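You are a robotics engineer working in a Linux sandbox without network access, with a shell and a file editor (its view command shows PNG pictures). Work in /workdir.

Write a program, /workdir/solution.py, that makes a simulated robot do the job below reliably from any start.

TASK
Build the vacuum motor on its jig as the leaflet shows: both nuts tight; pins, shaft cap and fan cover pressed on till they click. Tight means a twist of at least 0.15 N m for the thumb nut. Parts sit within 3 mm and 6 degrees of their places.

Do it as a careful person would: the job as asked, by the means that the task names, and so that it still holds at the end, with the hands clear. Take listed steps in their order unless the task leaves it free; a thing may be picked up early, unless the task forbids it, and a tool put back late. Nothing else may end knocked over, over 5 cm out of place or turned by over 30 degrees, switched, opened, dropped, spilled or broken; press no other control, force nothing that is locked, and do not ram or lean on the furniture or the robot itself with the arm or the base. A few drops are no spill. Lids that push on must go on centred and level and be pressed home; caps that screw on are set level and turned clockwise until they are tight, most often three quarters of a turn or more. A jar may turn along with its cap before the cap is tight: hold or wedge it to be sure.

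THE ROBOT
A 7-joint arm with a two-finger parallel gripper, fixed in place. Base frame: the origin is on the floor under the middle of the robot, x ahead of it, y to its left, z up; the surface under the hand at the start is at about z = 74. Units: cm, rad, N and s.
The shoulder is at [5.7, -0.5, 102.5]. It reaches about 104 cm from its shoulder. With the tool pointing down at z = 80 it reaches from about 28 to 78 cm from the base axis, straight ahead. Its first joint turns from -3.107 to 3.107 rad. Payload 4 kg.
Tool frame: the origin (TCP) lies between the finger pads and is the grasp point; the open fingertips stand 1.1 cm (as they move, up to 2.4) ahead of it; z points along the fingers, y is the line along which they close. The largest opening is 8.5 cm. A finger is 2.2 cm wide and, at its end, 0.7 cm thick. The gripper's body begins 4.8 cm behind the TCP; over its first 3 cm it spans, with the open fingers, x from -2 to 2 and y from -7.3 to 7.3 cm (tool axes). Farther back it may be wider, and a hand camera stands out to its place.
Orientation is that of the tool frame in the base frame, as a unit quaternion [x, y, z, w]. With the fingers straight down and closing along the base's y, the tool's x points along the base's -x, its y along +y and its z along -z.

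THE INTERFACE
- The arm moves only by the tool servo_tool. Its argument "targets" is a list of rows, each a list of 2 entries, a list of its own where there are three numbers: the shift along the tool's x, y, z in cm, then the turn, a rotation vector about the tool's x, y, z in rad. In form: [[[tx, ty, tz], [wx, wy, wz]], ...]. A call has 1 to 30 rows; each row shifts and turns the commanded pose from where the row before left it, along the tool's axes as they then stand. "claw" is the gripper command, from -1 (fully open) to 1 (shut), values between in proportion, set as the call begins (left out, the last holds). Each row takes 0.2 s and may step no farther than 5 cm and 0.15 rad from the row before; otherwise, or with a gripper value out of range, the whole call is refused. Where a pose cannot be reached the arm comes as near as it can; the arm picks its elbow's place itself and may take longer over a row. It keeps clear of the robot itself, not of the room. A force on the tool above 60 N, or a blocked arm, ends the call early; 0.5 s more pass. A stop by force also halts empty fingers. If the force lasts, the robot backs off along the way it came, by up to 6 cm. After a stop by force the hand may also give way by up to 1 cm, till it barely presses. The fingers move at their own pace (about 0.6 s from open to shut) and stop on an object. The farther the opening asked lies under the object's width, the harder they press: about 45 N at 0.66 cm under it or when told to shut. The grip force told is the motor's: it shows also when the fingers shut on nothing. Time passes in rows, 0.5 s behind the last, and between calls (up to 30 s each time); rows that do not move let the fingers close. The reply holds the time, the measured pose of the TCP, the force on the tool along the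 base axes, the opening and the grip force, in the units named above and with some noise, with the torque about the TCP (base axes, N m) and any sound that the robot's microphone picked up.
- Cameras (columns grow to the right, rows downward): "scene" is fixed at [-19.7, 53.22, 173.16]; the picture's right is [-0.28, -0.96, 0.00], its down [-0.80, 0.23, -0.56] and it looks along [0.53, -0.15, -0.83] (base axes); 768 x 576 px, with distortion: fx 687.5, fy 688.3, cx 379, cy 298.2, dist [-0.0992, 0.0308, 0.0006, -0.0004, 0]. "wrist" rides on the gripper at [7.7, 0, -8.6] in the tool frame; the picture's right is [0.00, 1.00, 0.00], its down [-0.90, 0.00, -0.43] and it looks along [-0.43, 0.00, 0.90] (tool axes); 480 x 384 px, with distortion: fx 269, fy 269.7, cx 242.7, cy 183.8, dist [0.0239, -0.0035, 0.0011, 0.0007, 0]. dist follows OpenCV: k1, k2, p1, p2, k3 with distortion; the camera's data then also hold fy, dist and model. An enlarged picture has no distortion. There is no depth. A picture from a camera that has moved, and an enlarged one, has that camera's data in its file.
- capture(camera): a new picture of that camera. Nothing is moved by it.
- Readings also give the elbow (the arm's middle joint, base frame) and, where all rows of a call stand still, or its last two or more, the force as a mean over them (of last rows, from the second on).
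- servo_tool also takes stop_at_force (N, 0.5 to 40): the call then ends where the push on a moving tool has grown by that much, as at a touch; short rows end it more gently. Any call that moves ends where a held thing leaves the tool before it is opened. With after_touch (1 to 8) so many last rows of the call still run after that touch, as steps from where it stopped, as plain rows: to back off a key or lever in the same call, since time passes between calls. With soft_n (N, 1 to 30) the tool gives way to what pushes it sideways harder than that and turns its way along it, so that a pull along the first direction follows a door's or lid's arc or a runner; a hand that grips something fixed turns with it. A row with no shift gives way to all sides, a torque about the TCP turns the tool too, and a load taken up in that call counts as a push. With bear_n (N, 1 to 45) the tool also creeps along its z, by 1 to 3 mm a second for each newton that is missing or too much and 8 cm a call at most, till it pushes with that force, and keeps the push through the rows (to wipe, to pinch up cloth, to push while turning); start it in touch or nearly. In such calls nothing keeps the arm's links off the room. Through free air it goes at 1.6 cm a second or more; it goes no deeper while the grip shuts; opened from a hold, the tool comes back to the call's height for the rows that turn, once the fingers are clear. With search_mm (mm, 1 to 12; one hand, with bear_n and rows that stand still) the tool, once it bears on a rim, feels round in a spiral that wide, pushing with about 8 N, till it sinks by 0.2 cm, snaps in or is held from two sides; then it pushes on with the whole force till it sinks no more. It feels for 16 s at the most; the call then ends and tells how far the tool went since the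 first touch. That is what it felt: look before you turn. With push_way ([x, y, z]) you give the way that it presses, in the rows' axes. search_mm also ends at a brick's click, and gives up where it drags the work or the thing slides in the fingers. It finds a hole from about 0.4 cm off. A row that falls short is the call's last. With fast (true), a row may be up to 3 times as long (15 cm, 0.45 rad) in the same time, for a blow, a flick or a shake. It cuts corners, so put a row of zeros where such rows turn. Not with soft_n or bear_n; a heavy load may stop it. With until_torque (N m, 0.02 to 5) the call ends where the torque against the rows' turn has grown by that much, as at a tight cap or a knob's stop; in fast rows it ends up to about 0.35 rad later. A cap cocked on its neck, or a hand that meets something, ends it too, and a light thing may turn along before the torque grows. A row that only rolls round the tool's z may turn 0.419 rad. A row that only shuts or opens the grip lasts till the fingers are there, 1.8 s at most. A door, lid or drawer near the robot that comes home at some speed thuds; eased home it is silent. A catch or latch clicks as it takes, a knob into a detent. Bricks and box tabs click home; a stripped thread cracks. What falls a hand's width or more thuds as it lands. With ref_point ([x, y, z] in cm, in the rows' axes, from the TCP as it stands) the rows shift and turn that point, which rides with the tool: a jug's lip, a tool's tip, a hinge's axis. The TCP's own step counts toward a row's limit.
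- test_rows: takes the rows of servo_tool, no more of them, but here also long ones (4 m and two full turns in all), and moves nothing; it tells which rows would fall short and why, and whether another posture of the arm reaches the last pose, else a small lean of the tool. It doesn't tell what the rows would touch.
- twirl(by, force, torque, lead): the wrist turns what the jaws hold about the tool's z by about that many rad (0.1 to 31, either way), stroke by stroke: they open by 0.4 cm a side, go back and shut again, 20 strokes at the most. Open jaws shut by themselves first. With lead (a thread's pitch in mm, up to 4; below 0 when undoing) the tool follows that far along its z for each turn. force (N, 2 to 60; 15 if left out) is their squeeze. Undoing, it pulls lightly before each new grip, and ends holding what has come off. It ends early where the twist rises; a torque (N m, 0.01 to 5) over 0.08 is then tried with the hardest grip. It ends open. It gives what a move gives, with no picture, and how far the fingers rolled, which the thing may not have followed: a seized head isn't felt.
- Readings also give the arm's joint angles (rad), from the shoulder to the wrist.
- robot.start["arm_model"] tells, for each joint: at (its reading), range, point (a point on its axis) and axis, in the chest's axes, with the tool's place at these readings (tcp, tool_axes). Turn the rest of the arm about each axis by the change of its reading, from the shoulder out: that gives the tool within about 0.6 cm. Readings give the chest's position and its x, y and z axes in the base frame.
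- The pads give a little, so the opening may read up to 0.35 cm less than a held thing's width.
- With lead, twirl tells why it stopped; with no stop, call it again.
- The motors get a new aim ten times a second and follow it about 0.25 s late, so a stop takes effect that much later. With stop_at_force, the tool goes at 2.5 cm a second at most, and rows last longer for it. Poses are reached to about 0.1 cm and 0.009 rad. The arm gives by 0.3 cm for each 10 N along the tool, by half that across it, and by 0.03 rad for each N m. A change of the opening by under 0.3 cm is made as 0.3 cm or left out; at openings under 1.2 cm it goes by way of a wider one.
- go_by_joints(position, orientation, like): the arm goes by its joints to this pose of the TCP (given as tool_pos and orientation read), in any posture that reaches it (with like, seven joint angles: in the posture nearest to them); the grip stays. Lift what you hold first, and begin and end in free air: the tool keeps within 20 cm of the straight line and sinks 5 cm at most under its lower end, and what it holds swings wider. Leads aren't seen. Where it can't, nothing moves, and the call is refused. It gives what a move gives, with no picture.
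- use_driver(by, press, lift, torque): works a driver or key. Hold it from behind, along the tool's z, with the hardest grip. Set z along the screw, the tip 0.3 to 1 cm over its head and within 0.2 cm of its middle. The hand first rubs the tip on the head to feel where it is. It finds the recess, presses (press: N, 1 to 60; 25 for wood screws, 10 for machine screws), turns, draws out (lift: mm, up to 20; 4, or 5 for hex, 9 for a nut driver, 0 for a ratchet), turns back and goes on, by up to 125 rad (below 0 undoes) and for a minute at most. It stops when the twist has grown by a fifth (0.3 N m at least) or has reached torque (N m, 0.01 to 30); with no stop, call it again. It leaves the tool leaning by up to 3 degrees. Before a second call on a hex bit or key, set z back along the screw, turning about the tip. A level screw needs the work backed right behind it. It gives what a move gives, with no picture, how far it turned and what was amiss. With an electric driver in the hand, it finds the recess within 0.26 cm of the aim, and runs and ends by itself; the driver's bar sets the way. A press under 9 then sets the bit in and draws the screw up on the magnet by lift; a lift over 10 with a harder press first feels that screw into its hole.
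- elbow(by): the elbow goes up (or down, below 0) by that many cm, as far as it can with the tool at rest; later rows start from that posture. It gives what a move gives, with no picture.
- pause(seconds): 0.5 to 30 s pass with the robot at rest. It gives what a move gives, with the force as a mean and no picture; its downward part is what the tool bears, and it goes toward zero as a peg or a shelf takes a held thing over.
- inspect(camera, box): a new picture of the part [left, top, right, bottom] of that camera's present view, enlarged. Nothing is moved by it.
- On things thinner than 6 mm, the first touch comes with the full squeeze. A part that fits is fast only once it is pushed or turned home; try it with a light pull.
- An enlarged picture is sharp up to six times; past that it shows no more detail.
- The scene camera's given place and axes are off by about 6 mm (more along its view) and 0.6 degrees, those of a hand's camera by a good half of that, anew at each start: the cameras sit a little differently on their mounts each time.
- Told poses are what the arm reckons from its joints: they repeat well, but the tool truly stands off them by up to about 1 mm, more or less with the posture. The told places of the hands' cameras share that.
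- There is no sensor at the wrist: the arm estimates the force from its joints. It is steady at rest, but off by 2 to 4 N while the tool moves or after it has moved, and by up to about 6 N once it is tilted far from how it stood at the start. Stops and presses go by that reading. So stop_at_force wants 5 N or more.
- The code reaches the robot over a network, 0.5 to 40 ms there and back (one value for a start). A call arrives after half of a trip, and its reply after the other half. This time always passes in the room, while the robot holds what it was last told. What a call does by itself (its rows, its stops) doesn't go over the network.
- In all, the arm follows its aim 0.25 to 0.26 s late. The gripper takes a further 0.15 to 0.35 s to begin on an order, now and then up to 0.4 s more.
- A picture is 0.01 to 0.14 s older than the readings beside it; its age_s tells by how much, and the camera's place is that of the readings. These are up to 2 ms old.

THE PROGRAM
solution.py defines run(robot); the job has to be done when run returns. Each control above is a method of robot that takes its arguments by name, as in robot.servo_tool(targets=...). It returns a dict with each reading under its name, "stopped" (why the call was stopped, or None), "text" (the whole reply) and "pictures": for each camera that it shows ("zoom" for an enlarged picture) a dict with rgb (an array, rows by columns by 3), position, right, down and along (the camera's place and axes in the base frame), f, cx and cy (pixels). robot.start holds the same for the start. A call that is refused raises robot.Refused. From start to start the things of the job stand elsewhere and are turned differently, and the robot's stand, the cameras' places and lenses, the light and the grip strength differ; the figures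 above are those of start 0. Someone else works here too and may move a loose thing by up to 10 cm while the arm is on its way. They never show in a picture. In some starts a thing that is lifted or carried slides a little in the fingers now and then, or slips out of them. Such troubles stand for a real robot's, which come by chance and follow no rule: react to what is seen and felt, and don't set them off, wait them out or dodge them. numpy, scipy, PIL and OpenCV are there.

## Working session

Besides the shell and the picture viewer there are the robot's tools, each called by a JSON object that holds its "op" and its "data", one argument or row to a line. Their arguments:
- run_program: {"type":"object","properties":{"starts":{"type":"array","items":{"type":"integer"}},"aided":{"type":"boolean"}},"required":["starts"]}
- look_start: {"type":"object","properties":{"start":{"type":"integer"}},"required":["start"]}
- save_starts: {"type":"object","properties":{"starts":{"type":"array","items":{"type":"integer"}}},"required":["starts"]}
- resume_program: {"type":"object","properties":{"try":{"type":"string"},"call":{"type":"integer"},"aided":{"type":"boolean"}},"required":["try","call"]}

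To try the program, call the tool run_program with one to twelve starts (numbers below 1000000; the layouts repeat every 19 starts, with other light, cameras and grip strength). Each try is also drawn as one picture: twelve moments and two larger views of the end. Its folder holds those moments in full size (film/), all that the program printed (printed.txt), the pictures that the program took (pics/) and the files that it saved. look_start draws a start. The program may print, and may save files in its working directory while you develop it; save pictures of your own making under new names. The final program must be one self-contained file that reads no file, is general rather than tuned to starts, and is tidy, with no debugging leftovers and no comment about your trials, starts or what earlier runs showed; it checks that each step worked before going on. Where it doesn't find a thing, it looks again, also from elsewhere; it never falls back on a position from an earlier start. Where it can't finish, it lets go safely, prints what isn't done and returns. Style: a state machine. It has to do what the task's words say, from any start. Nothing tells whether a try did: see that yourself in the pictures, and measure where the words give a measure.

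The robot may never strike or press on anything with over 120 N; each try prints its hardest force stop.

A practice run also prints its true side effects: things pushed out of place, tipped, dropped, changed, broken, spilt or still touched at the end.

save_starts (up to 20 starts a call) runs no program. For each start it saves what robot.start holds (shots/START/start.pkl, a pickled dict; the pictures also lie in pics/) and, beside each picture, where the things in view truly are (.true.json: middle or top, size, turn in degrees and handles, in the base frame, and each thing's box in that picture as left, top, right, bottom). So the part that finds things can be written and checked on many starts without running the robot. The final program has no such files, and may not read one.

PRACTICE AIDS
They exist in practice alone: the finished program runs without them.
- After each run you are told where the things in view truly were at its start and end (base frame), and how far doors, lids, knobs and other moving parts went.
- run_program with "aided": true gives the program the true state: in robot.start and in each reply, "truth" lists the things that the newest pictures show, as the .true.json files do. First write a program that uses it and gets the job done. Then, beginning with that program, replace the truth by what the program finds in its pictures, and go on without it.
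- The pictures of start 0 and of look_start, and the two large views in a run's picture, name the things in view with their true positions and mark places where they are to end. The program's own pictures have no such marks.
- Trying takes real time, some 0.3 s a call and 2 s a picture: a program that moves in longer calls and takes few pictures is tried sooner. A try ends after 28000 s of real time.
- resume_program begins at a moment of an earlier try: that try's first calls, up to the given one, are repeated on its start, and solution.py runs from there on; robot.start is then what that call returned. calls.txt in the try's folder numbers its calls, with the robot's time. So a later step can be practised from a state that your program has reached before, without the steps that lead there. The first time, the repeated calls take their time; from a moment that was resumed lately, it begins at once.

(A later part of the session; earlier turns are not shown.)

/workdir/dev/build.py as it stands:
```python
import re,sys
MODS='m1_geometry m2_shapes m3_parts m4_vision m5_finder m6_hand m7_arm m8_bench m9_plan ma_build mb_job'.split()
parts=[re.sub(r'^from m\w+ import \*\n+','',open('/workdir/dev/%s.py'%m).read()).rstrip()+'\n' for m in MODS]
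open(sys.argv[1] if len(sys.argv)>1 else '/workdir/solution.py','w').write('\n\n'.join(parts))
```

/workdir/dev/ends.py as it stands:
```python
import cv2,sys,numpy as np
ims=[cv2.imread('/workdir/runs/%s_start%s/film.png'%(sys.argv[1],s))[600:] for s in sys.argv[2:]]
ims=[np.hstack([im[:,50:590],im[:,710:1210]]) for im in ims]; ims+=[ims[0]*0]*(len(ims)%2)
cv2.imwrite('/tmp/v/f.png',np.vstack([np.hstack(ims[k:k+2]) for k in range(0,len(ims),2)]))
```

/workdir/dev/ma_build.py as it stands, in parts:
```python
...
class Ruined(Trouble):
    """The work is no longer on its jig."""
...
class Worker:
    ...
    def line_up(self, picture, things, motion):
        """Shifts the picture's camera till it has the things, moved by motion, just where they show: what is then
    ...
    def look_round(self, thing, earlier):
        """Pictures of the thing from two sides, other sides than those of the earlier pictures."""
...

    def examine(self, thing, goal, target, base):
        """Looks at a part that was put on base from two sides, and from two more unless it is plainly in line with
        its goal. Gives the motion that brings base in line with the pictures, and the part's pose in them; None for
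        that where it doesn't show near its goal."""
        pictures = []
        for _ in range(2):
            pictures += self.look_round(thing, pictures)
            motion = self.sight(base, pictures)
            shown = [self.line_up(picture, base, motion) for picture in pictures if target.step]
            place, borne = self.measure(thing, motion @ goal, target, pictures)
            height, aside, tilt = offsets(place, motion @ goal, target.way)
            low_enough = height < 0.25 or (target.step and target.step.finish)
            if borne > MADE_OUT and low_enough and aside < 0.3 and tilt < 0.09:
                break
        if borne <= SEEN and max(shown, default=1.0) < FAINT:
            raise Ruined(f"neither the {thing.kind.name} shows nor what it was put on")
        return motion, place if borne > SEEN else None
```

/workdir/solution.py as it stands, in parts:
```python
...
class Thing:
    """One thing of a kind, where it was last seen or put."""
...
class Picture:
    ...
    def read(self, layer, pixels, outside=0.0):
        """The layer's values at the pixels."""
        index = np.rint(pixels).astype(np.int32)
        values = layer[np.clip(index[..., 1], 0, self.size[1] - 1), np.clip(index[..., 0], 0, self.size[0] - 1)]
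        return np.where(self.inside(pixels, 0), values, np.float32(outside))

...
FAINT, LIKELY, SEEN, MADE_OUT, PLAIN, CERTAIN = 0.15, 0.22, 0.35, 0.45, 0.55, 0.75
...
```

```bash
cd /workdir; sed -n 2069,2519p solution.py
```

```text
# ---------------------------------------------------------------- the leaflet's steps

class Step:
    """One part to build in. place is its pose on the end frame; entry, caught, release and way are those of its Target.

    finish: what makes it fast: "press", "click" (pressed till it clicks) or "screw".
    """

    def __init__(self, name, kind, place, entry, caught, release=0.0, way=Z, finish=None):
        self.name, self.kind, self.place, self.way, self.finish = name, kind, place, way, finish
        self.entry, self.caught, self.release = entry, caught, release


HALF_TURN = spin(Z, np.pi)
STEPS = [
    Step("end frame", FRAME, shift(), 1.2, 0.7),
    Step("lower bearing", BEARING, shift(z=0.9), 0.7, 1.0, 0.68, finish="press"),
    Step("stator", STATOR, shift(z=4.35), 6.6, 5.5),
    Step("rotor", ROTOR, shift(z=0.5), 8.5, 1.6),
    Step("first brush holder", HOLDER, shift(*PIN_HOLE, 2.36), 4.2, 1.5, way=X),
    Step("second brush holder", HOLDER, HALF_TURN @ shift(*PIN_HOLE, 2.36), 4.2, 1.5, way=X),
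    Step("first lock pin", PIN, shift(*PIN_HOLE, 2.66), 1.5, 1.0, 0.55, finish="click"),
    Step("second lock pin", PIN, shift(*-PIN_HOLE, 2.66), 1.5, 1.0, 0.55, finish="click"),
    Step("fan bracket", BRACKET, shift(z=8.2), 4.6, 1.5),
    Step("upper bearing", BEARING, shift(z=10.5), 3.9, 3.5, 0.72, finish="press"),
    Step("first thumb nut", NUT, shift(*ROD, 10.29), 1.4, 0.9, 0.2, finish="screw"),
    Step("second thumb nut", NUT, shift(*-ROD, 10.29), 1.4, 0.9, 0.2, finish="screw"),
    Step("spacer", SPACER, shift(z=11.3), 3.1, 2.65),
    Step("impeller", IMPELLER, shift(z=12.3), 2.1, 1.5),
    Step("collar", COLLAR, shift(z=12.5), 1.9, 1.6, 1.55),
    Step("shaft cap", CAP, shift(z=13.42), 1.0, 0.65, 0.45, finish="click"),
    Step("fan cover", COVER, shift(z=9.93), 4.6, 0.85, 0.35, finish="click"),
    Step("inlet seal", SEAL, shift(z=14.38), 1.1, 1.1, 0.75, finish="press"),
]
HOLLOW = (BRACKET, STATOR, COVER)
MOST_SETBACKS, MOST_MOVES, MOST_TRIES, MOST_SEARCHES = 10, 26, 4, 30


class BadHold(Trouble):
    """The part can't be put in as it sits in the fingers."""


class Job:
    """The state machine. Each state is a method that does its part and returns the next state; where something
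    goes wrong, it raises Trouble, which leads to the state recover."""

    def __init__(self, robot):
        self.robot, self.arm = robot, Arm(robot)
        self.bench = Bench(self.arm)
        self.worker = Worker(self.arm, self.bench)
        self.todo = list(STEPS)
        self.in_the_way, self.moved_aside, self.leads = [], [], {}
        self.part = self.move = self.sought = self.trouble = None
        self.setbacks = self.moves = self.searches = self.tries = self.set_downs = self.clicks = 0
        self.surveyed, self.fast, self.felt = False, False, np.inf

    def run(self, state):
        while state:
            try:
                state = state()
            except (Trouble, self.robot.Refused, ArithmeticError, LookupError, ValueError, cv2.error) as trouble:
                print(f"{self.todo[0].name}: {trouble}")
                self.trouble, self.setbacks = trouble, self.setbacks + 1
                state = self.recover if self.setbacks < MOST_SETBACKS + 3 else None
        print("Not done: " + ", ".join(step.name for step in self.todo) if self.todo else "The motor is built.")

    # ------------------------------------------------------------ what the states go by

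    @property
    def base(self):
        """The things on which the present move puts its part."""
        if self.move.target.step:
            return self.bench.built or [self.bench.jig]
        return [self.bench.stand]

    def place_of(self, step):
        frame = self.bench.built[0].pose if self.bench.built else self.bench.jig.pose @ shift(z=PLATE_TOP)
        return frame @ step.place

    def target_for(self, part):
        """Where the part goes next: into the work, or first to where it stands the right way up."""
        kind, up = part.kind, part.pose[2, 2]
        if up > 0.8:
            step = next(step for step in self.todo if step.kind is kind)
            goals = [(self.place_of(step) @ own_turn, 0.0) for own_turn in turns_of(kind.period)]
            return Target(goals, GRIPS[kind][:1], step.way, step.entry, step.release, step.caught, step)
        if up > -0.5 and kind in (ROTOR, PIN):
            return self.socket(kind)
        return self.righting(part)

    def righting(self, part):
        """The target of turning the part upright, or as far toward that as one move can."""
        bench, up = self.bench, part.pose[2, 2]
        tipping = np.cross(Z, part.pose[:3, 2] if up > -0.95 else SHOULDER - part.middle)
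        own_turn = spin(Z, np.pi / 2 - heading(tipping @ part.pose[:3, :3]))
        rest = (UPRIGHT if up > -0.2 else LEANING if up > -0.75 else LYING) @ own_turn
        for gap in (0.0,) if part.kind is CAP and up > -0.2 else (0.0, 0.5, 1.0):
            target = on_the_mat(bench, part, rest, gap)
            move = Planner(bench, part, []).best(target)
            if move and move.cost < 3.6:
                break
        return target

    def socket(self, kind):
        """The target of standing the rotor or a pin in the stand, so that it can be taken from above."""
        if kind is ROTOR:
            seats, entry, release = [(*SOCKET, 0.42)], 2.8, 0.0
        else:
            seats, entry, release = [(*at, 1.65) for at in PIN_RESTS], 1.5, 0.8
        seats = [self.bench.stand.pose @ shift(*seat) for seat in seats]
        others = [other for other in self.bench.loose if other is not self.part]
        goals = [(seat @ own_turn, 0.0) for seat in seats for own_turn in turns_of(0.0)
                 if gap_between(Thing(kind, seat), others, 0.2) >= 0.2]
        return Target(goals, GRIPS[kind][1:2], Z, entry, release, 1.0)

    def hinders(self, part):
        """Whether the part lies where the work will be, or would be hard to take once the work has grown."""
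        bench, fixtures = self.bench, [thing for thing in self.bench.things() if thing not in self.bench.loose]
        work = [Thing(step.kind, self.place_of(step)) for step in STEPS]
        before = work[:max(k for k, step in enumerate(STEPS) if step.kind is part.kind)]
        if not before:
            return False
        if gap_between(part, work, 1.5) < 1.5:
            return True
        return Planner(bench, part, fixtures + before).hardship() >= Planner(bench, part, fixtures).hardship() + 0.6

    def next_move(self, planner, target):
        """The part's move to the target, or to a free place if it is in the way or goes on more easily from there."""
        move = None if self.part in self.in_the_way else planner.best(target)
        if move is None or move.cost > (1.8 if target.step else 3.0 if target.entry else 4.0):
            halt, onward = planner.halt(target)
            if self.part in self.in_the_way or onward + 1.2 < (move.cost if move else np.inf):
                return halt
        return move

    def blocker(self, target):
        """The loose part that most likely keeps the present one from getting to the target."""
        bench, part = self.bench, self.part
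        spots = np.array([part.middle] + [goal[:3, 3] for goal, _ in target.goals[:1]])
        near = sorted((other for other in bench.loose if other not in self.in_the_way + [part]),
                      key=lambda other: other.distance(spots).min())[:4]
        stuck = Planner(bench, part, bench.things(but=part)).stuck()
        for gone in [[other] for other in near] + [near[:2], near] if near else ():
            planner = Planner(bench, part, [thing for thing in bench.things(but=part) if thing not in gone])
            if not planner.stuck() and (stuck or planner.best(target) or np.isfinite(planner.halt(target, spots=1)[1])):
                return gone[0]
        if part in self.in_the_way:
            self.in_the_way.remove(part)
        elif self.setbacks > 1:
            bench.ghosts.append(part)
            self.lose(part)
        raise Trouble(f"there is no way to move the {part.kind.name}")

    def on_its_seat(self, part):
        """Whether the part stands where the present step presses or turns it on."""
        step = self.todo[0]
        upright = part.kind is step.kind and part.pose[2, 2] > 0.8
        return step.finish and upright and apart(part.pose, self.place_of(step)) < step.entry

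    def lose(self, part):
        """Gives up the part's place. It is looked for round there, unless that was a mere guess after a loss."""
        if part.kind not in self.leads or part not in self.bench.tumbled:
            self.leads[part.kind] = [part.middle]
        self.sought = part.kind
        self.bench.lose(part)
        return self.search

    def uncover(self, kind):
        """A small part that doesn't show may lie under or in a large one: has the likeliest of those moved aside, and
        keeps its place free to be searched."""
        bench, leads = self.bench, self.leads.get(kind, [])
        clues = np.array(leads + [ghost.middle for ghost in bench.ghosts if ghost.kind is kind])
        covers = [part for part in bench.loose if part.kind in HOLLOW and part not in self.moved_aside]
        bench.ghosts.clear()
        if kind in SMALL and leads and covers:
            cover = min(covers, key=lambda part: part.distance(clues).min())
            self.in_the_way.append(cover)
            self.moved_aside.append(cover)
            bench.ghosts.append(Thing(cover.kind, cover.pose))
            leads.insert(0, cover.middle)

    # ------------------------------------------------------------ the states

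    def survey(self):
        """Finds the fixtures and the parts, and measures the camera against the jig."""
        bench, pictures = self.bench, []
        for offset in (0.0, 0.23):
            overview = self.arm.overview()
            if bench.leaflet is None:
                bench.find_leaflet(overview)
            bench.map_table(pictures + [overview])
            pictures += bench.sweep(offset)
            if not bench.find_fixtures(pictures):
                continue
            if self.arm.mounts is not None:
                bench.calibrate(pictures)
            bench.find_missing(pictures)
            if bench.leaflet and not bench.missing:
                break
        if not (bench.jig and bench.stand):
            raise Trouble("the jig and its stand don't show")
        bench.map_table(pictures)
        self.in_the_way, self.surveyed = [part for part in bench.loose if self.hinders(part)], True
        return self.choose

    def choose(self):
        """Settles which part is handled next."""
        bench, self.move = self.bench, None
        if not self.todo:
            return self.withdraw
        self.in_the_way = [part for part in self.in_the_way if part in bench.loose]
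        place = self.place_of(self.todo[0])
        parts = self.in_the_way[-1:] or [part for part in bench.loose if part.kind is self.todo[0].kind]
        if not parts:
            self.sought = self.todo[0].kind
            return self.search
        self.part = self.part if self.part in parts else min(parts, key=lambda part: apart(part.pose, place))
        return self.locate

    def locate(self):
        bench, part, guessed = self.bench, self.part, self.part in self.bench.tumbled
        bench.merits.pop(part, None)
        if not self.worker.locate(part):
            bench.ghosts.append(part)
            return self.lose(part)
        if guessed and part.kind not in bench.missing:
            self.leads.pop(part.kind, None)
        return self.plan

    def search(self):
        """Looks for a part that has gone: round where it was last, from several sides, then all over the bench."""
        bench, known, self.searches = self.bench, list(self.bench.loose), self.searches + 1
        if self.searches > MOST_SEARCHES:
            return self.give_up
        kind, count = self.sought, bench.missing.count(self.sought)
        for _ in bench.comb(kind, self.leads.get(kind, []), 0.16 * (self.setbacks % 3)):
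            if bench.missing.count(kind) < count:
                found = [part for part in bench.loose if part not in known]
                self.in_the_way += [part for part in found if not bench.built and self.hinders(part)]
                return self.choose
        self.uncover(kind)
        raise Trouble(f"the {kind.name} doesn't show anywhere")

    def plan(self):
        """Plans the part's next move: straight on, by way of a handier place, or after a neighbour has made room."""
        part, self.moves = self.part, self.moves + 1
        if self.moves > MOST_MOVES + 3 * len(self.bench.loose) * (not self.bench.built):
            return self.give_up
        target = self.target_for(part)
        move = self.next_move(Planner(self.bench, part, self.bench.things(but=part)), target)
        if move is None:
            self.in_the_way.append(self.blocker(target))
            return self.choose
        self.move, self.set_downs = move, 0
        return self.grasp

    def grasp(self):
        """Takes the part. One that stands on its seat is lifted only if it comes off easily, else fastened on."""
        part, move, step = self.part, self.move, self.todo[0]
        self.worker.take(part, move.grasp)
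        if self.on_its_seat(part) and self.worker.resists():
            self.move = Move(part, move.grasp, self.target_for(part), self.place_of(step), 0.0)
            self.worker.let_go(move.grasp)
            self.fast = step.finish == "click"
            return self.fasten
        self.tries, self.fast, self.clicks = 0, False, self.arm.clicks
        height, aside, _ = offsets(part.pose, move.goal, move.target.way)
        if move.target.step and aside < 0.3 and -0.5 < height < move.target.entry - 0.3:
            return self.insert
        self.worker.lift()
        return self.carry

    def carry(self):
        """Takes the part over its goal, and looks there at both."""
        arm, bench, worker = self.arm, self.bench, self.worker
        for _ in range(3):
            move = self.move
            bench.travel(worker.hover(move.target, move.goal))
            borne, slid = worker.look_in_hand(self.part)
            if borne < LIKELY:
                raise BadHold(f"the {self.part.kind.name} doesn't show as it was taken")
            if not slid:
                break
            held = Grasp(move.grasp.grip, inverse(self.part.pose) @ arm.pose, 0.0)
            other = Planner(bench, self.part, bench.things(but=self.part)).best(move.target, held)
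            if other is None:
                raise BadHold(f"the {self.part.kind.name} has slid too far in the fingers")
            move.grasp, move.goal = held, other.goal
        near = worker.tool_for(move.target, move.goal, move.target.entry + 2.0)
        if apart(arm.pose, near) > 1.0:
            bench.travel(near)
        if move.target.entry:
            move.sighted = worker.sight(self.base, [arm.picture(Assembly(self.base).skin)])
        return self.insert

    def insert(self):
        move = self.move
        if not self.worker.insert(move.target, move.sighted @ move.goal):
            raise Trouble(f"the {self.part.kind.name} doesn't go in" if move.target.entry else "the place isn't free")
        return self.release

    def release(self):
        step = self.move.target.step
        if step and step.finish == "screw":
            return self.tighten
        self.worker.let_go(self.move.grasp)
        if self.move.target.entry:
            return self.check
        self.part.pose, gap = shift(z=-self.move.target.gap) @ self.move.goal, self.move.target.gap
        if gap or min(abs(rest[2, 2] - self.part.pose[2, 2]) for rest in (UPRIGHT, self.part.kind.rests[0])) > 0.02:
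            self.bench.tumbled.add(self.part)
        if self.part in self.in_the_way:
            self.in_the_way.remove(self.part)
        return self.choose

    def check(self):
        """Looks at how the part sits, and goes on, fastens it, or takes it up again. Once it is fast, the height at
        which the fingertips felt it counts as much as the pictures do."""
        part, move, step = self.part, self.move, self.move.target.step
        motion, place = self.worker.examine(part, move.goal, move.target, self.base)
        if place is None:
            self.setbacks += 1
            return self.lose(part)
        part.pose = inverse(motion) @ place
        if not step:
            part.pose = shift(z=max(move.goal[2, 3] - place[2, 3], 0.0)) @ place
            return self.plan
        height, aside, tilt = offsets(part.pose @ pose(part.kind.middle), move.goal @ pose(part.kind.middle), step.way)
        self.follow(motion)
        if self.fast and (step.finish != "press" or self.tries > 2) and min(height, self.felt) < 0.2 and aside < 0.6:
            return self.accept
        unfinished = bool(step.finish) and self.tries < MOST_TRIES and (not self.fast or height > 0.2 or tilt > 0.09)
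        if aside > 0.3 + 0.05 * height * unfinished or tilt > (0.16 if unfinished else 0.09):
            raise Trouble(f"the {part.kind.name} sits askew")
        if unfinished and (step.finish != "screw" or height < step.caught):
            return self.fasten
        if height > (0.28 if self.fast or not step.finish else 0.15) or (step.finish == "screw" and not self.fast):
            raise Trouble(f"the {part.kind.name} isn't home")
        return self.accept

    def follow(self, motion):
        """Takes over how far the work has shifted and turned within its play on the jig."""
        if self.bench.built:
            motion = shift(*motion[:2, 3]) @ spin(Z, heading(motion[:3, 0]))
            for thing in self.bench.built + [self.part]:
                thing.pose = motion @ thing.pose
            self.move.goal = motion @ self.move.goal

    def fasten(self):
        if self.todo[0].finish != "screw":
            return self.press
        self.move.sighted = np.eye(4)
        self.worker.stand_over(self.move.goal)
        return self.tighten

    def tighten(self):
        self.tries, self.felt = self.tries + 1, np.inf
        self.fast = self.worker.screw(self.move.sighted @ self.move.goal, self.tries > 1)
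        self.arm.rise(5.0)
        return self.check

    def press(self):
        clicks, self.tries = self.todo[0].finish == "click", self.tries + 1
        seated, self.felt = self.worker.press(self.part, self.move.goal, clicks, self.tries > 1)
        self.fast = seated or (clicks and (self.fast or self.arm.clicks > self.clicks))
        return self.check

    def accept(self):
        bench, part, step = self.bench, self.part, self.todo.pop(0)
        off = inverse(self.move.goal) @ part.pose
        part.pose = self.move.goal @ (UPRIGHT if bench.built else shift(*off[:2, 3]) @ spin(Z, heading(off[:3, 0])))
        bench.loose.remove(part)
        bench.built.append(part)
        bench.shunned.clear()
        self.setbacks = self.moves = self.searches = 0
        print(f"{step.name}: done")
        return self.choose

    def recover(self):
        """Gets the hand clear after a setback, and settles where to go on from."""
        arm, move, part = self.arm, self.move, self.part
        if move and not isinstance(self.trouble, Dropped):
            self.bench.shunned.append(arm.pose)
        if arm.held:
            height, aside, _ = offsets(part.pose, move.goal, move.target.way)
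            if aside < 1.5 and height < move.target.entry + 1.0:
                back = move.goal[:3, :3] @ move.target.way * (move.target.entry + 1.5 - height)
                arm.move(pose(back) @ arm.aim, within=1.0, pace=1.0)
            again = move.target.entry and self.setbacks % 3 and self.setbacks < MOST_SETBACKS
            return self.carry if again and not isinstance(self.trouble, BadHold) else self.put_down
        if isinstance(self.trouble, Dropped):
            self.worker.shed(move.grasp)
        arm.rise(4.0)
        if self.setbacks >= MOST_SETBACKS or isinstance(self.trouble, Ruined):
            return self.give_up
        if not self.surveyed:
            return self.survey
        return self.retrace if isinstance(self.trouble, Dropped) else self.choose

    def retrace(self):
        """Looks for a part that has slipped out: at its goal or where it came from if it was over either."""
        part, move = self.part, self.move
        self.bench.ghosts.clear()
        if move.target.entry and offsets(part.pose, move.goal, move.target.way)[1] < 2.5:
            return self.check
        if np.linalg.norm((part.pose - move.origin)[:2, 3]) > 2.5:
            return self.lose(part)
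        part.pose = move.origin
        self.bench.tumbled.add(part)
        return self.locate

    def put_down(self):
        """Sets the held part down where it can be taken afresh; where no such place can be reached, straight down."""
        bench, part = self.bench, self.part
        held = Grasp(self.move.grasp.grip, inverse(part.pose) @ self.arm.pose, 0.0)
        targets = ([self.socket(part.kind)] if part.kind in (ROTOR, PIN) else []) + [
            on_the_mat(bench, part, rest @ own_turn) for rest in (UPRIGHT, LYING)
            if part.kind.rests_as(rest)
            for own_turn in (turns_of(0.0, np.pi / 6) if abs(rest[2, 2]) < 0.5 else [UPRIGHT])]
        others = bench.things(but=part)
        moves = [move for target in targets if (move := Planner(bench, part, others).best(target, held))]
        self.set_downs += 1
        if moves and self.set_downs < 3:
            move = self.move = min(moves, key=lambda move: move.cost)
            bench.travel(self.worker.tool_for(move.target, move.goal, move.target.entry + 3.0))
            self.worker.insert(move.target, move.goal)
            place = move.goal
        else:
            self.arm.feel(-Z * (self.arm.pose[2, 3] - bench.floor), 8)
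            place = part.pose
        self.worker.let_go(held)
        part.pose = place
        bench.tumbled.add(part)
        return self.give_up if self.setbacks >= MOST_SETBACKS else self.choose

    def withdraw(self):
        """Takes the hand well clear of the finished motor."""
        try:
            self.bench.view(self.part.middle, 40)
        except (Trouble, self.robot.Refused) as trouble:
            print(f"the hand stays beside the motor: {trouble}")
        return None

    def give_up(self):
        self.arm.rise(6.0)
        return None


def run(robot):
    job = Job(robot)
    job.run(job.survey)
```

View /tmp/v/f.png

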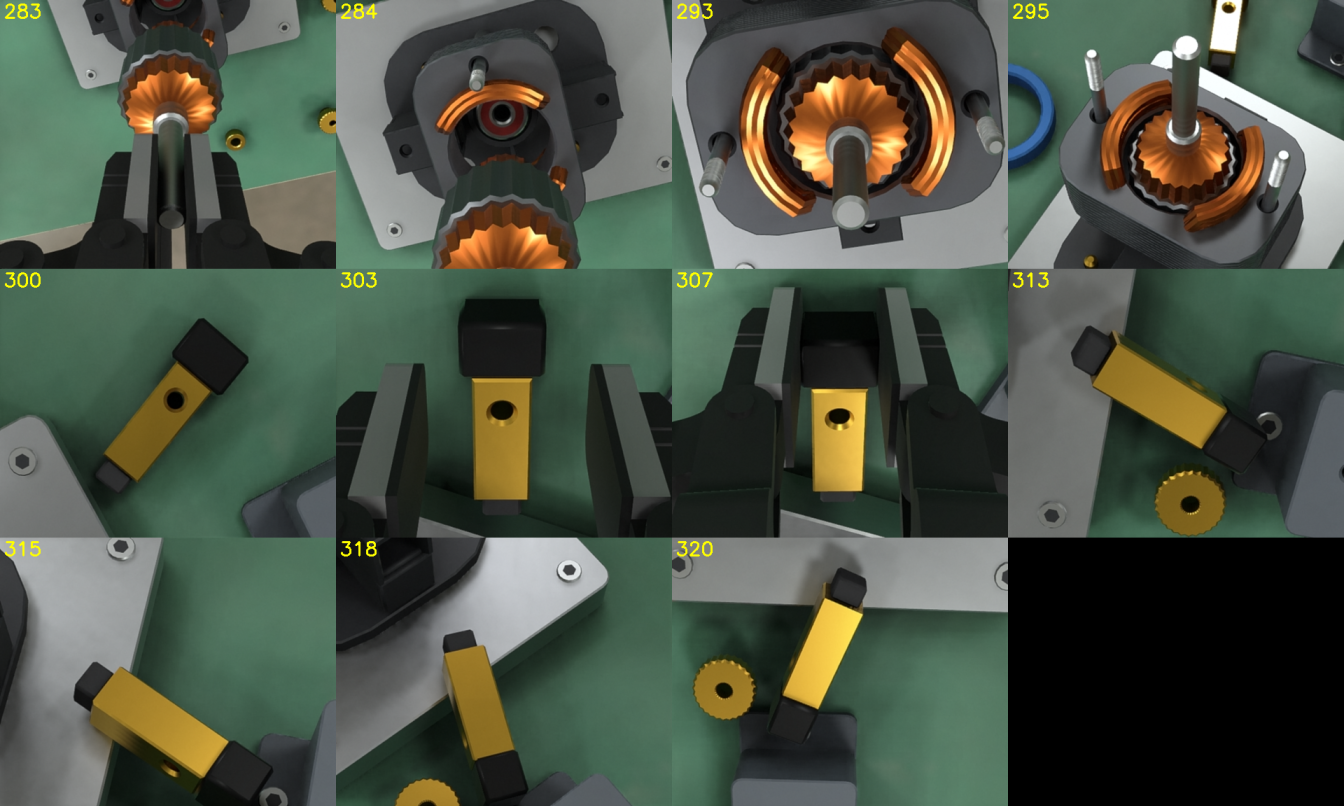

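```bash
cd /workdir; sed -n 1900,2026p solution.py; sed -n 283,322p runs/068_start175/calls.txt | head -60; ls runs/068_start175; ls dev
```

```text
        near, *farther = (self.tool_for(target, goal, target.entry + more) for more in (2, 4, 6, 8, 11))
        tools = [near] + [tool for tool in farther if np.isfinite(awkwardness(tool))
                          and clearance(tool, arm.opening, others, self.bench.floor) > 0.3]
        shown = [in_sight(carry(tool, points), (tool @ arm.mount)[:3, 3], others).mean() for tool in tools]
        return tools[np.argmax(np.minimum(shown, 0.9))]

    def insert(self, target, goal):
        """Takes the held part in, feeling round for the way if it sticks; tells whether it may be let go."""
        arm, way = self.arm, goal[:3, :3] @ target.way
        depth = target.entry - target.release
        end = target.release - 0.22 * (depth < 0.3) if target.release else -0.4
        finished_later = target.step and target.step.finish in ("press", "screw")
        enough = target.caught if finished_later else target.release + min(0.3, depth / 4)

        def height():
            return offsets(arm.held.pose, goal, target.way)[0]

        for above, pace in ((1.1, 0.6), (0.4, 0.4)):
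            if height() > target.entry + above:
                arm.move(self.tool_for(target, goal, target.entry + above), pace=pace, stop_at_force=15)
        touched = arm.run(straight_path(arm.aim, self.tool_for(target, goal, end), 0.3), stop_at_force=10)
        must_rest = way[2] > 0.9 and not (target.release or target.gap)
        if must_rest and not touched and height() < -0.3 and not arm.feel(-way, 10, 0.3):
            raise Trouble(f"nothing bears the {arm.held.kind.name} there")
        if not target.entry:
            return height() < 0.45
        for search in ({},) if depth < 0.5 else ({}, {"search_mm": 3}, {"search_mm": 5}):
            for _ in range(3):
                before = height()
                if before > enough:
                    arm.bear(-way, 12, 0.4 if search else 1.0, **search)
                if height() > before - 0.15:
                    break
                if height() > enough:
                    arm.feel(way * (end - height()), 10, 0.3)
        return height() < max(enough, target.caught) and offsets(arm.held.pose, goal, target.way)[1] < 0.8

    def let_go(self, grasp):
        """Opens the fingers a little, and farther for as long as they still press, and draws them back."""
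        arm = self.arm
        arm.open_to(max(grasp.let_go, arm.opening + 0.4))
        for _ in range(4):
            if arm.reply["grip_force"] > 5:
                arm.open_to(arm.opening + 0.6)
        arm.move(raised(arm.aim, 4.0), within=1.0, pace=1.5)

    def shed(self, grasp):
        """After a slip: where the fingers still have the part by some end, sets it down."""
        arm = self.arm
        arm.open_to(0.0)
        if arm.opening > 0.25:
            arm.feel(-Z * (arm.pose[2, 3] - self.bench.floor - 2.5), 8)
            arm.open_to(grasp.opening)

    def stand_over(self, goal):
        """Brings the hand straight over the goal, turned as suits the arm best."""
        point = goal[:3, 3] + Z * 9.0
        tools = (pose(point, hand_axes(heading(point - SHOULDER) + yaw)) for yaw in np.linspace(-1.5, 1.5, 7))
        self.bench.travel(min(tools, key=awkwardness))

    def screw(self, goal, again):
        """Takes the nut that stands on its rod afresh from straight above and runs it down; tells whether it is
        tight, so that a second try turns it no farther. The fingertips follow it down, or they would slide off."""
        arm, width = self.arm, GRIPS[NUT][0].width
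        arm.open_to(width + 0.9)
        point = goal[:3, 3] + Z * (NUT_WAIST + tip_of(width))

        def set_tips(above):
            tool = pose(point + Z * above, between(arm.aim[:3, 2], -Z) @ arm.aim[:3, :3])
            arm.move(tool, 0.12 + max(above, 0.0), 0.4, stop_at_force=12)
            return apart(arm.pose, tool) < 0.5 and not arm.fell_short

        set_tips(1.0)
        for count in range(7):
            if not set_tips(-0.07 * min(count + 2 * again, 3)):
                break
            reply = arm.note(arm.robot.twirl(by=31.0, lead=NUT_LEAD, torque=NUT_TORQUE))
            if abs(arm.opening - width - 1.0) > 0.8:
                break
            if "torque" in (reply["stopped"] or "") and reply["fingers rolled"] < 0.5:
                return True
        return False

    def pressing_pose(self, thing, goal, again):
        """The tool's pose with the fingertips on the seated part: clear of other things, with one finger on the side
        that stands high, and if it is pressed again, across the way they stood before."""
        bench, (face, opening) = self.bench, PRESS_FACES[thing.kind]
        point, others = carry(goal, Z * face), bench.things(but=thing)

        def merit(tool):
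            room = min(clearance(shift(z=z) @ tool, opening, others, bench.floor, 0.5) for z in (0.3, 2, 5))
            same = abs(tool[:3, 1] @ self.pressed_across) if again else 0.0
            return room - 0.3 * awkwardness(tool) + 3 * abs(tool[:3, 1] @ thing.pose[:3, 2]) - 0.15 * same

        tool = max((pose(point + Z * tip_of(opening), hand_axes(heading(point - SHOULDER) + yaw))
                    for yaw in np.linspace(-2.4, 2.4, 49)), key=merit)
        self.pressed_across = tool[:3, 1]
        return tool, opening

    def press(self, thing, goal, clicks, again):
        """Presses the part down with the fingertips, harder and harder, till it clicks or sits and sinks no more.
        Tells whether it did, and how high over its goal the fingertips felt it last."""
        arm, heard, (tool, opening) = self.arm, self.arm.clicks, self.pressing_pose(thing, goal, again)
        over = max(thing.pose[2, 3] - goal[2, 3], 0) + 0.7
        arm.open_to(opening)
        self.bench.travel(shift(z=over + 4) @ tool)
        arm.move(shift(z=over + 0.7) @ tool, stop_at_force=10)
        arm.move(shift(z=over) @ tool, pace=0.4, stop_at_force=10)
        arm.feel(-Z * (over + 0.4), 8, 0.3)
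        heights, pushed = [np.inf, np.inf], np.zeros(3)
        for _ in range(18 + int(over / 0.3)):
            off, force = arm.pose[:3, 3] - tool[:3, 3], np.array(arm.reply["wrist_force"])
            heights.append(off[2])
            seated = not clicks and heights[-1] < 0.22 and heights[-3] - heights[-1] < 0.06
            if seated or arm.clicks > heard or force[2] > HARDEST_PRESS:
                break
            way = (0.015 * force - 0.5 * off) * [1, 1, 0] - 0.3 * Z
            if arm.creep(way)["stopped"]:
                pushed = np.zeros(3)
                break
            pushed = pushed + way
        arm.creep(0.6 * Z - pushed, 0.5)
        if thing.kind is not BEARING:
            arm.open_to(opening + 0.6)
        arm.rise(3.0 + over)
        return seated or arm.clicks > heard, heights[-1]

283 551.8 s inspect
284 552.0 s inspect
285 553.2 s servo_tool
286 554.4 s servo_tool
287 560.9 s servo_tool
288 562.0 s servo_tool
289 563.6 s servo_tool
290 564.9 s servo_tool
291 565.9 s servo_tool
292 569.3 s servo_tool
293 569.3 s inspect
294 572.3 s servo_tool
295 572.4 s inspect
296 574.8 s servo_tool
297 578.4 s go_by_joints
298 581.4 s go_by_joints
299 582.7 s servo_tool
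300 582.7 s inspect
301 584.0 s servo_tool
302 586.2 s servo_tool
303 586.2 s inspect
304 588.0 s servo_tool
305 589.5 s servo_tool
306 590.7 s servo_tool
307 590.7 s inspect
308 591.8 s servo_tool
309 593.8 s servo_tool
310 594.5 s servo_tool
311 595.7 s servo_tool
312 599.3 s servo_tool
313 599.3 s inspect
314 602.5 s servo_tool
315 602.5 s inspect
316 606.7 s go_by_joints
317 608.8 s go_by_joints
318 608.8 s inspect
319 611.3 s servo_tool
320 611.4 s inspect
321 615.2 s servo_tool
322 616.3 s servo_tool
calls.txt
film
film.png
pics
printed.txt
solution.py
__pycache__
_e.py
_t.py
_t2.py
benches
build.py
cal2.py
calib0.py
col.py
col2.py
dbg.py
delta0.npy
dry.py
dry2.py
ed.py
ends.py
fake.py
final_047.py
final_049.py
final_051.py
final_058.py
final_059.py
final_065.py
final_067.py
leaf.py
lg.sh
look.py
m1_geometry.py
m2_shapes.py
m3_parts.py
m4_vision.py
m5_finder.py
m6_hand.py
m7_arm.py
m8_bench.py
m9_plan.py
ma_build.py
mb_job.py
meas.py
meas2.py
meas3.py
meas4.py
mid.py
mkb.py
mont.py
old_m9.py
old_ma.py
old_vision.py
pp.py
py
rp.py
sm.py
sv.py
t1.py
tf.py
tf2.py
th.py
tl.py
top.py
tp.py
tp2.py
tp3.py
use.sh
util.py
x0.py
x1.py
```

```bash
cd /workdir; for d in runs/067_* runs/068_*; do echo $d $(ls -l --time-style=+%H:%M:%S $d/solution.py $d/printed.txt $d/film.png | awk '{print $6}') $(ls -lt --time-style=+%H:%M:%S $d/pics | awk 'NR==2{print $6}') $(ls -ltr --time-style=+%H:%M:%S $d/pics | awk 'NR==2{print $6}') $(tail -1 $d/calls.txt); done; grep -n "def outlooks" -A32 solution.py; grep -n "def picture_of" -B22 -A8 solution.py; grep -n "^SEEN\|FAINT" solution.py; grep -n "def comb" -A40 solution.py; cat dev/rp.py | head -60
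```

```text
runs/067_start165 00:00:00 03:12:13 02:24:42 00:00:00 00:00:00 826 1817.9 s go_by_joints
runs/067_start167 00:00:00 03:15:38 02:24:41 00:00:00 00:00:00 925 2074.5 s servo_tool
runs/067_start168 00:00:00 03:07:00 02:24:24 00:00:00 00:00:00 804 1783.0 s go_by_joints
runs/067_start169 00:00:00 03:10:44 02:24:24 00:00:00 00:00:00 823 1856.6 s servo_tool
runs/067_start170 00:00:00 03:11:03 02:24:24 00:00:00 00:00:00 860 1895.5 s go_by_joints
runs/067_start171 00:00:00 03:15:59 02:24:24 00:00:00 00:00:00 823 1818.3 s servo_tool
runs/068_start172 00:00:00 03:59:52 03:17:33 00:00:00 00:00:00 840 1895.9 s servo_tool
runs/068_start173 00:00:00 04:00:27 03:17:33 00:00:00 00:00:00 825 1860.2 s servo_tool
runs/068_start174 00:00:00 04:00:58 03:17:33 00:00:00 00:00:00 880 1916.1 s go_by_joints
runs/068_start175 00:00:00 03:26:39 03:17:44 00:00:00 00:00:00 322 616.3 s servo_tool
runs/068_start176 00:00:00 04:01:27 03:17:33 00:00:00 00:00:00 857 1897.5 s go_by_joints
1283:    def outlooks(self, thing):
1284-        """The close views that can be had of the thing: a cost, the way from it to the camera and the tool's pose."""
1285-        arm, bearing, found = self.arm, heading(thing.middle - SHOULDER), []
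1286-        points, distance = carry(thing.pose, thinned(thing.kind.edges, 40)[:, :3]), 19 + 1.1 * thing.kind.radius
1287-        for swing in (0.0, -0.7, 0.7, -1.4, 1.4, -2.1, 2.1):
1288-            for slant in (-0.3, 0.0, 0.25, 0.5, 0.75, 1.0):
1289-                for back in (0, 7, 15):
1290-                    tool = arm.view_pose(thing.middle, distance + back, bearing + swing, slant)
1291-                    if self.can_look_from(tool):
1292-                        eye = (tool @ arm.mount)[:3, 3]
1293-                        cost = 0.12 * abs(swing) + back / 20 + 0.5 * max(0.6 - joints_for(tool)[5], 0)
1294-                        found.append((cost, in_sight(points, eye, self.things(but=thing) + [thing]).mean(), eye, tool))
1295-                        break
1296-        if not found:
1297-            raise Trouble(f"the camera can't get to the {thing.kind.name}")
1298-        most = max(shown for _, shown, _, _ in found) + 0.01
1299-        return [(cost + 2 * (1 - shown / most), unit(eye - thing.middle), tool) for cost, shown, eye, tool in found]
1300-
1301-    # ------------------------------------------------------------ looking over the whole bench
1302-
1303-    def sweep(self, offset=0.0):
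1304-        """Pictures of the table from arcs round the robot."""
1305-        stops, pictures = [], []
1306-        for k, bearing in enumerate(np.arange(FARTHEST_LEFT - offset, -1.6, -0.46)):
1307-            for radius, distance, slant in RINGS[k % 2]:
1308-                point = SHOULDER * [1, 1, 0] + radius * level(bearing) + self.floor * Z
1309-                if self.near_table(point, 5):
1310-                    stops.append((point, distance, 0.0, slant))
1311-        for stop in stops:
1312-            try:
1313-                self.view(*stop)
1314-            except Trouble:
1315-                continue
1145-            seen = carry(inverse(self.pose @ self.mount @ self.mount_error), points)
1146-            pixels = [self.lens["cx"], self.lens["cy"]] + self.lens["f"] * seen[:, :2] / np.maximum(seen[:, 2:], 1)
1147-            size = np.array(self.lens["rgb"].shape[1::-1])
1148-            low, high = np.clip(pixels.min(0), 0, size), np.clip(pixels.max(0), 0, size)
1149-            half = size * np.clip(((high - low) / size).max(), 1 / 6, 1) / 2
1150-            middle = np.clip((low + high) / 2, half, size - half)
1151-            box = np.concatenate([middle - half, middle + half])
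1152-        data = self.robot.inspect(camera="wrist", box=[int(round(edge)) for edge in box])["pictures"]["zoom"]
1153-        eye = eye_of(data)
1154-        if self.mounts is not None:
1155-            self.mounts.append(step_of(inverse(self.told @ self.mount) @ eye))
1156-        tool = eye @ inverse(self.mount)
1157-        self.drift = np.concatenate([tool[:3, 3] - self.told[:3, 3], step_of(tool @ inverse(self.told))[3:]])
1158-        self.note(self.reply, 0.0)
1159-        return Picture(data, eye @ self.mount_error, hand_at(self.pose, self.opening))
1160-
1161-    def overview(self):
1162-        """A picture from the fixed camera."""
1163-        height, width = self.robot.start["pictures"]["scene"]["rgb"].shape[:2]
1164-        data = self.robot.inspect(camera="scene", box=[0, 0, width, height])["pictures"]["zoom"]
1165-        return Picture(data, eye_of(data))
1166-
1167:    def picture_of(self, thing, margin=0.8):
1168-        return self.picture(np.vstack([thing.skin + s * margin * axis for s in SIDES for axis in (X, Y, Z)]))
1169-
1170-    def settle_mount(self, pictures):
1171-        """Fixes the camera's told place on the tool as the mean of those seen, and measures by pictures of the open
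1172-        fingers how its true place differs."""
1173-        self.mount, self.mounts = self.mount @ nudge(np.mean(self.mounts, axis=0)), None
1174-        fingers, about = Thing(OPEN_FINGERS, np.eye(4)), pose(BETWEEN_PADS, self.mount[:3, :3])
1175-        for picture in pictures:
1194:FAINT, LIKELY, SEEN, MADE_OUT, PLAIN, CERTAIN = 0.15, 0.22, 0.35, 0.45, 0.55, 0.75
1357:            if score < FAINT or least > CERTAIN or not self.near_table(thing.middle, 3):
1423:            yield self.review(pictures, FAINT)
2064:        if borne <= SEEN and max(shown, default=1.0) < FAINT:
1414:    def comb(self, kind, points, offset):
1415-        """Looks for a missing part in ever more thorough ways, and pauses after each: on flat places round each of
1416-        the points; there again, however faintly it shows; leaning on things there; all over the table."""
1417-        for point in points:
1418-            point, pictures = np.append(point[:2], self.floor), []
1419-            for swing, slant in ((0.0, 0.0), (1.5, 0.2), (-1.5, 0.2)):
1420-                self.view(point, 38, swing, slant)
1421-                pictures += [self.arm.picture(box=box) for box in HALVES]
1422-                yield self.review(pictures[-2:])
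1423-            yield self.review(pictures, FAINT)
1424-            place, borne = hunt(kind, pictures, point + Z * 6, 9.0, self.things(), self.floor)
1425-            if borne > SEEN:
1426-                thing = Thing(kind, place)
1427-                self.tumbled.add(thing)
1428-                yield self.enter(thing, 1.0)
1429-        yield self.review(self.sweep(offset))
1430-
1431-    def shelves(self):
1432-        """The flat things on which a small part may lie, each with the height of its top."""
1433-        tops = {JIG: PLATE_TOP, STAND: 3.15, FRAME: 0.6, BRACKET: 2.08, IMPELLER: 1.0}
1434-        return [(thing, thing.pose[2, 3] + tops[thing.kind]) for thing in self.things() if thing.kind in tops]
1435-
1436-    def calibrate(self, earlier):
1437-        """Looks at the fingers, and at the jig from several sides, which tells both where the jig is and how the
1438-        camera sits on the hand; puts the earlier pictures right."""
1439-        arm, jig, pictures, fingers = self.arm, self.jig, [], []
1440-        arm.open_to(WIDEST)
1441-        for swing, slant in ((1.7, 0.0), (1.0, 0.5), (0.0, 0.35), (0.0, -0.3), (-1.0, 0.5), (-1.7, 0.0)):
1442-            self.view(jig.middle, 29, swing, slant)
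1443-            pictures.append(arm.picture_of(jig, 1.2))
1444-            if slant <= 0:
1445-                fingers.append(arm.picture(box=FINGERS_BOX))
1446-        arm.settle_mount(fingers)
1447-        for picture in pictures:
1448-            picture.eye = picture.eye @ arm.mount_error
1449-        pivot = carry(inverse(arm.mount @ arm.mount_error), BETWEEN_PADS)
1450-        jig.pose, lean = fit_mount(jig, pictures, self.things(), pivot)
1451-        arm.mount_error, self.floor = arm.mount_error @ lean, jig.pose[2, 3]
1452-        for picture in earlier:
1453-            picture.eye = picture.eye @ arm.mount_error
1454-        self.stand.pose[2, 3] = self.floor
from dbg import *
import glob,json,sys
def pics(run,upto):
    d='/workdir/runs/'+run
    calls=[int(l.split()[0]) for l in open(d+'/calls.txt') if l.split() and l.split()[-1]=='inspect']
    fs=sorted(glob.glob(d+'/pics/*_zoom.png'),key=lambda f:int(f.split('/')[-1].split('_')[0]))
    out=[]
    for c,f in zip(calls,fs):
        if c>upto: break
        j=json.load(open(f[:-3]+'json')); j['rgb']=cv2.imread(f)[...,::-1].copy(); out.append((c,Picture(j,eye_of(j))))
    return out
if __name__=='__main__':
    P=pics('066_start165',89)
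    P=[(c,p) for c,p in P if not 39<c<56]
    use=[(c,p) for c,p in P if p.eye[2,3]<140 and np.mean(p.colours['mat']>.5)>.1]
    print([c for c,_ in use])
    b=Bench(None); b.map_table([p for _,p in use])
    mat=np.any([s.read(s.colours['mat'],s.project(CELLS))>0.6 for _,s in use],axis=0)
    im=np.dstack([mat*255,b.table*120,mat*0]).astype(np.uint8)[::-1,::-1].copy()
    cv2.imwrite('/tmp/v/g.png',cv2.resize(im,None,fx=2,fy=2,interpolation=cv2.INTER_NEAREST))
    for c,s in use:
        m=s.read(s.colours['mat'],s.project(CELLS))>0.6; pts=CELLS[m]
        print(c,s.eye[:3,3].round(0),m.sum(),(pts[:,0]+pts[:,1]<50).sum())
```

```bash
cd /workdir; python - <<'E'
p='dev/ma_build.py'; s=open(p).read()
old='''        if borne <= SEEN and max(shown, default=1.0) < FAINT:
            raise Ruined('''
new='''        if borne <= SEEN and max(shown, default=1.0) < FAINT and not self.stand_fast(base, Thing(thing.kind, goal)):
            raise Ruined('''
assert s.count(old)==1; s=s.replace(old,new)
old='''    def examine(self, thing, goal, target, base):'''
new='''    def still_there(self, things, spot):
        """Whether things that stand together show where they stood, in pictures aimed at a spot on them."""
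        return any(self.line_up(picture, things, np.eye(4)) >= FAINT for picture in self.look_round(spot, []))

'''+old
assert s.count(old)==1; s=s.replace(old,new).replace('self.stand_fast(','self.still_there(')
open(p,'w').write(s)
E
python dev/build.py; diff dev/final_067.py solution.py; python -c "import ast;ast.parse(open('solution.py').read())"; awk 'length>120' solution.py | wc -l; cp solution.py dev/final_069.py
```

```text
2049a2050,2053
>     def still_there(self, things, spot):
>         """Whether things that stand together show where they stood, in pictures aimed at a spot on them."""
>         return any(self.line_up(picture, things, np.eye(4)) >= FAINT for picture in self.look_round(spot, []))
> 
2064c2068
<         if borne <= SEEN and max(shown, default=1.0) < FAINT:
---
>         if borne <= SEEN and max(shown, default=1.0) < FAINT and not self.still_there(base, Thing(thing.kind, goal)):
0
```

{"op": "run_program", "data": {
  "starts": [175,177,178]
}}

```text
start 175: the program ran to its end; ended at 1854 s after 850 calls; force stops 0; side effects: none; picture: runs/069_start175/film.png
truly, at the start (base frame, cm): end frame middle [38.2, 24.1, 79.8], turned 42.0 degrees; wound stator middle [27.8, 36.6, 76.3], turned -23.0 degrees; wound rotor middle [82.3, -6.7, 76.0], turned -74.0 degrees; fan bracket middle [37.6, 55.9, 75.5], turned -96.0 degrees; shaft spacer middle [48.0, 12.3, 74.5], turned -172.0 degrees; fan impeller middle [49.7, 41.7, 75.0], turned -11.0 degrees; flanged collar middle [81.1, 8.8, 74.5], turned 94.0 degrees; inlet seal middle [66.4, 31.6, 74.5], turned 65.0 degrees; motor bearing middle [52.2, 15.4, 74.4], turned -6.0 degrees; brush holder middle [48.0, 19.9, 74.7], turned 45.0 degrees; motor bearing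 middle [71.3, 0.1, 74.4], turned -139.0 degrees; brush holder middle [68.9, 18.9, 74.7], turned -22.0 degrees; shaft cap middle [63.6, 2.6, 74.7], turned -165.0 degrees; fan cover middle [97.6, 19.8, 76.7], turned 71.0 degrees; lock pin middle [65.8, -1.3, 74.6], turned -62.0 degrees; lock pin middle [54.2, 40.0, 75.6], turned -12.0 degrees
truly, at the end (base frame, cm): end frame middle [56.9, 24.4, 81.2], turned -45.0 degrees; wound stator middle [57.0, 24.4, 82.1], turned -44.0 degrees; fan bracket middle [56.9, 24.4, 85.1], turned -45.0 degrees; fan impeller middle [56.9, 24.5, 88.7], turned -26.0 degrees; flanged collar middle [56.9, 24.4, 88.4], turned 102.0 degrees; inlet seal middle [56.9, 24.4, 90.3], turned 25.0 degrees; brush holder middle [59.9, 21.5, 78.5], turned -44.0 degrees; shaft cap middle [56.9, 24.4, 89.9], turned -60.0 degrees; fan cover middle [56.9, 24.4, 88.2], turned 161.0 degrees; lock pin middle [60.3, 21.1, 79.4], turned 176.0 degrees
end frame: done
lower bearing: done
stator: done
rotor: done
first brush holder: done
second brush holder: done
first lock pin: done
second lock pin: done
fan bracket: done
upper bearing: done
first thumb nut: done
second thumb nut: done
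spacer: done
impeller: done
collar: the collar left the fingers
collar: done
shaft cap: done
fan cover: done
inlet seal: done
The motor is built.

start 177: the program ran to its end; ended at 1793 s after 811 calls; force stops 0; side effects: none; picture: runs/069_start177/film.png
truly, at the start (base frame, cm): end frame middle [29.5, 28.7, 79.8], turned -82.0 degrees; wound stator middle [21.8, 43.7, 76.3], turned 46.0 degrees; wound rotor middle [78.1, -6.7, 76.0], turned 58.0 degrees; fan bracket middle [28.3, 59.2, 75.5], turned -54.0 degrees; shaft spacer middle [69.0, 14.1, 74.5], turned -78.0 degrees; fan impeller middle [40.5, 42.8, 75.0], turned -50.0 degrees; flanged collar middle [64.0, -1.7, 74.5], turned 62.0 degrees; inlet seal middle [56.7, 33.0, 74.5], turned 150.0 degrees; motor bearing middle [58.3, -5.6, 74.4], turned -5.0 degrees; brush holder middle [44.2, 17.8, 74.7], turned 125.0 degrees; motor bearing middle [37.5, 17.9, 74.4], turned 29.0 degrees; brush holder middle [67.3, 24.6, 74.7], turned 60.0 degrees; shaft cap middle [47.0, 4.0, 74.7], turned -14.0 degrees; fan cover middle [89.0, 14.7, 76.7], turned -141.0 degrees; lock pin middle [78.7, -13.7, 74.6], turned 19.0 degrees; lock pin middle [71.3, -8.4, 74.6], turned -167.0 degrees
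truly, at the end (base frame, cm): end frame middle [46.3, 27.9, 81.2], turned 135.0 degrees; wound stator middle [46.4, 28.0, 82.1], turned -45.0 degrees; fan bracket middle [46.3, 27.9, 85.1], turned -45.0 degrees; fan impeller middle [46.4, 27.9, 88.7], turned -65.0 degrees; flanged collar middle [46.3, 27.9, 88.3], turned 106.0 degrees; inlet seal middle [46.4, 27.9, 90.3], turned 118.0 degrees; brush holder middle [43.4, 30.9, 78.5], turned 135.0 degrees; shaft cap middle [46.4, 27.9, 89.9], turned -61.0 degrees; fan cover middle [46.3, 27.9, 88.2], turned -126.0 degrees; lock pin middle [43.0, 31.2, 79.5], turned -166.0 degrees
end frame: done
lower bearing: done
stator: done
rotor: done
first brush holder: done
second brush holder: done
first lock pin: done
second lock pin: done
fan bracket: done
upper bearing: done
first thumb nut: done
second thumb nut: done
spacer: done
impeller: done
collar: done
shaft cap: done
fan cover: done
inlet seal: done
The motor is built.

start 178: the program ran to its end; ended at 2049 s after 923 calls; force stops 1, the hardest at 60 N; side effects: none; picture: runs/069_start178/film.png
truly, at the start (base frame, cm): end frame middle [40.7, 26.3, 79.8], turned -47.0 degrees; wound stator middle [26.5, 36.6, 76.3], turned -81.0 degrees; wound rotor middle [56.8, 3.5, 76.0], turned -47.0 degrees; fan bracket middle [43.3, 57.0, 75.5], turned 91.0 degrees; shaft spacer middle [45.4, 15.6, 74.5], turned -107.0 degrees; fan impeller middle [54.5, 36.1, 75.0], turned 154.0 degrees; flanged collar middle [88.2, -10.7, 74.5], turned 7.0 degrees; inlet seal middle [60.7, 1.0, 74.5], turned 92.0 degrees; motor bearing middle [35.4, 19.2, 74.4], turned -27.0 degrees; brush holder middle [72.5, 28.5, 74.7], turned 49.0 degrees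; motor bearing middle [77.5, -12.6, 74.4], turned 158.0 degrees; brush holder middle [46.7, 11.6, 74.7], turned -99.0 degrees; shaft cap middle [70.6, 21.1, 74.7], turned 142.0 degrees; fan cover middle [104.8, 12.7, 76.7], turned -119.0 degrees; lock pin middle [66.2, 33.2, 74.6], turned 177.0 degrees; lock pin middle [69.8, 13.1, 74.6], turned -156.0 degrees
truly, at the end (base frame, cm): end frame middle [60.5, 20.9, 81.2], turned -45.0 degrees; wound stator middle [60.5, 20.9, 82.1], turned -45.0 degrees; fan bracket middle [60.5, 20.9, 85.1], turned 135.0 degrees; fan impeller middle [60.5, 21.0, 88.7], turned 137.0 degrees; flanged collar middle [60.5, 21.0, 88.3], turned 25.0 degrees; inlet seal middle [60.5, 20.9, 90.3], turned 125.0 degrees; motor bearing middle [60.5, 21.0, 76.8], turned 45.0 degrees; brush holder middle [63.4, 17.9, 78.5], turned -45.0 degrees; shaft cap middle [60.5, 21.0, 89.9], turned 133.0 degrees; fan cover middle [60.5, 20.9, 88.2], turned -59.0 degrees; lock pin middle [63.8, 17.6, 79.4], turned 60.0 degrees
end frame: done
lower bearing: done
stator: done
rotor: done
first brush holder: done
second brush holder: done
first lock pin: done
second lock pin: done
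fan bracket: done
upper bearing: done
first thumb nut: done
second thumb nut: done
spacer: done
impeller: done
collar: done
shaft cap: done
fan cover: done
inlet seal: done
The motor is built.
```

```bash
cd /workdir/dev; timeout 60 ./py ends.py 069 175 177 178; cd ..; cmp solution.py dev/final_069.py && cmp solution.py runs/069_start178/solution.py && echo same
```

```text
same
```

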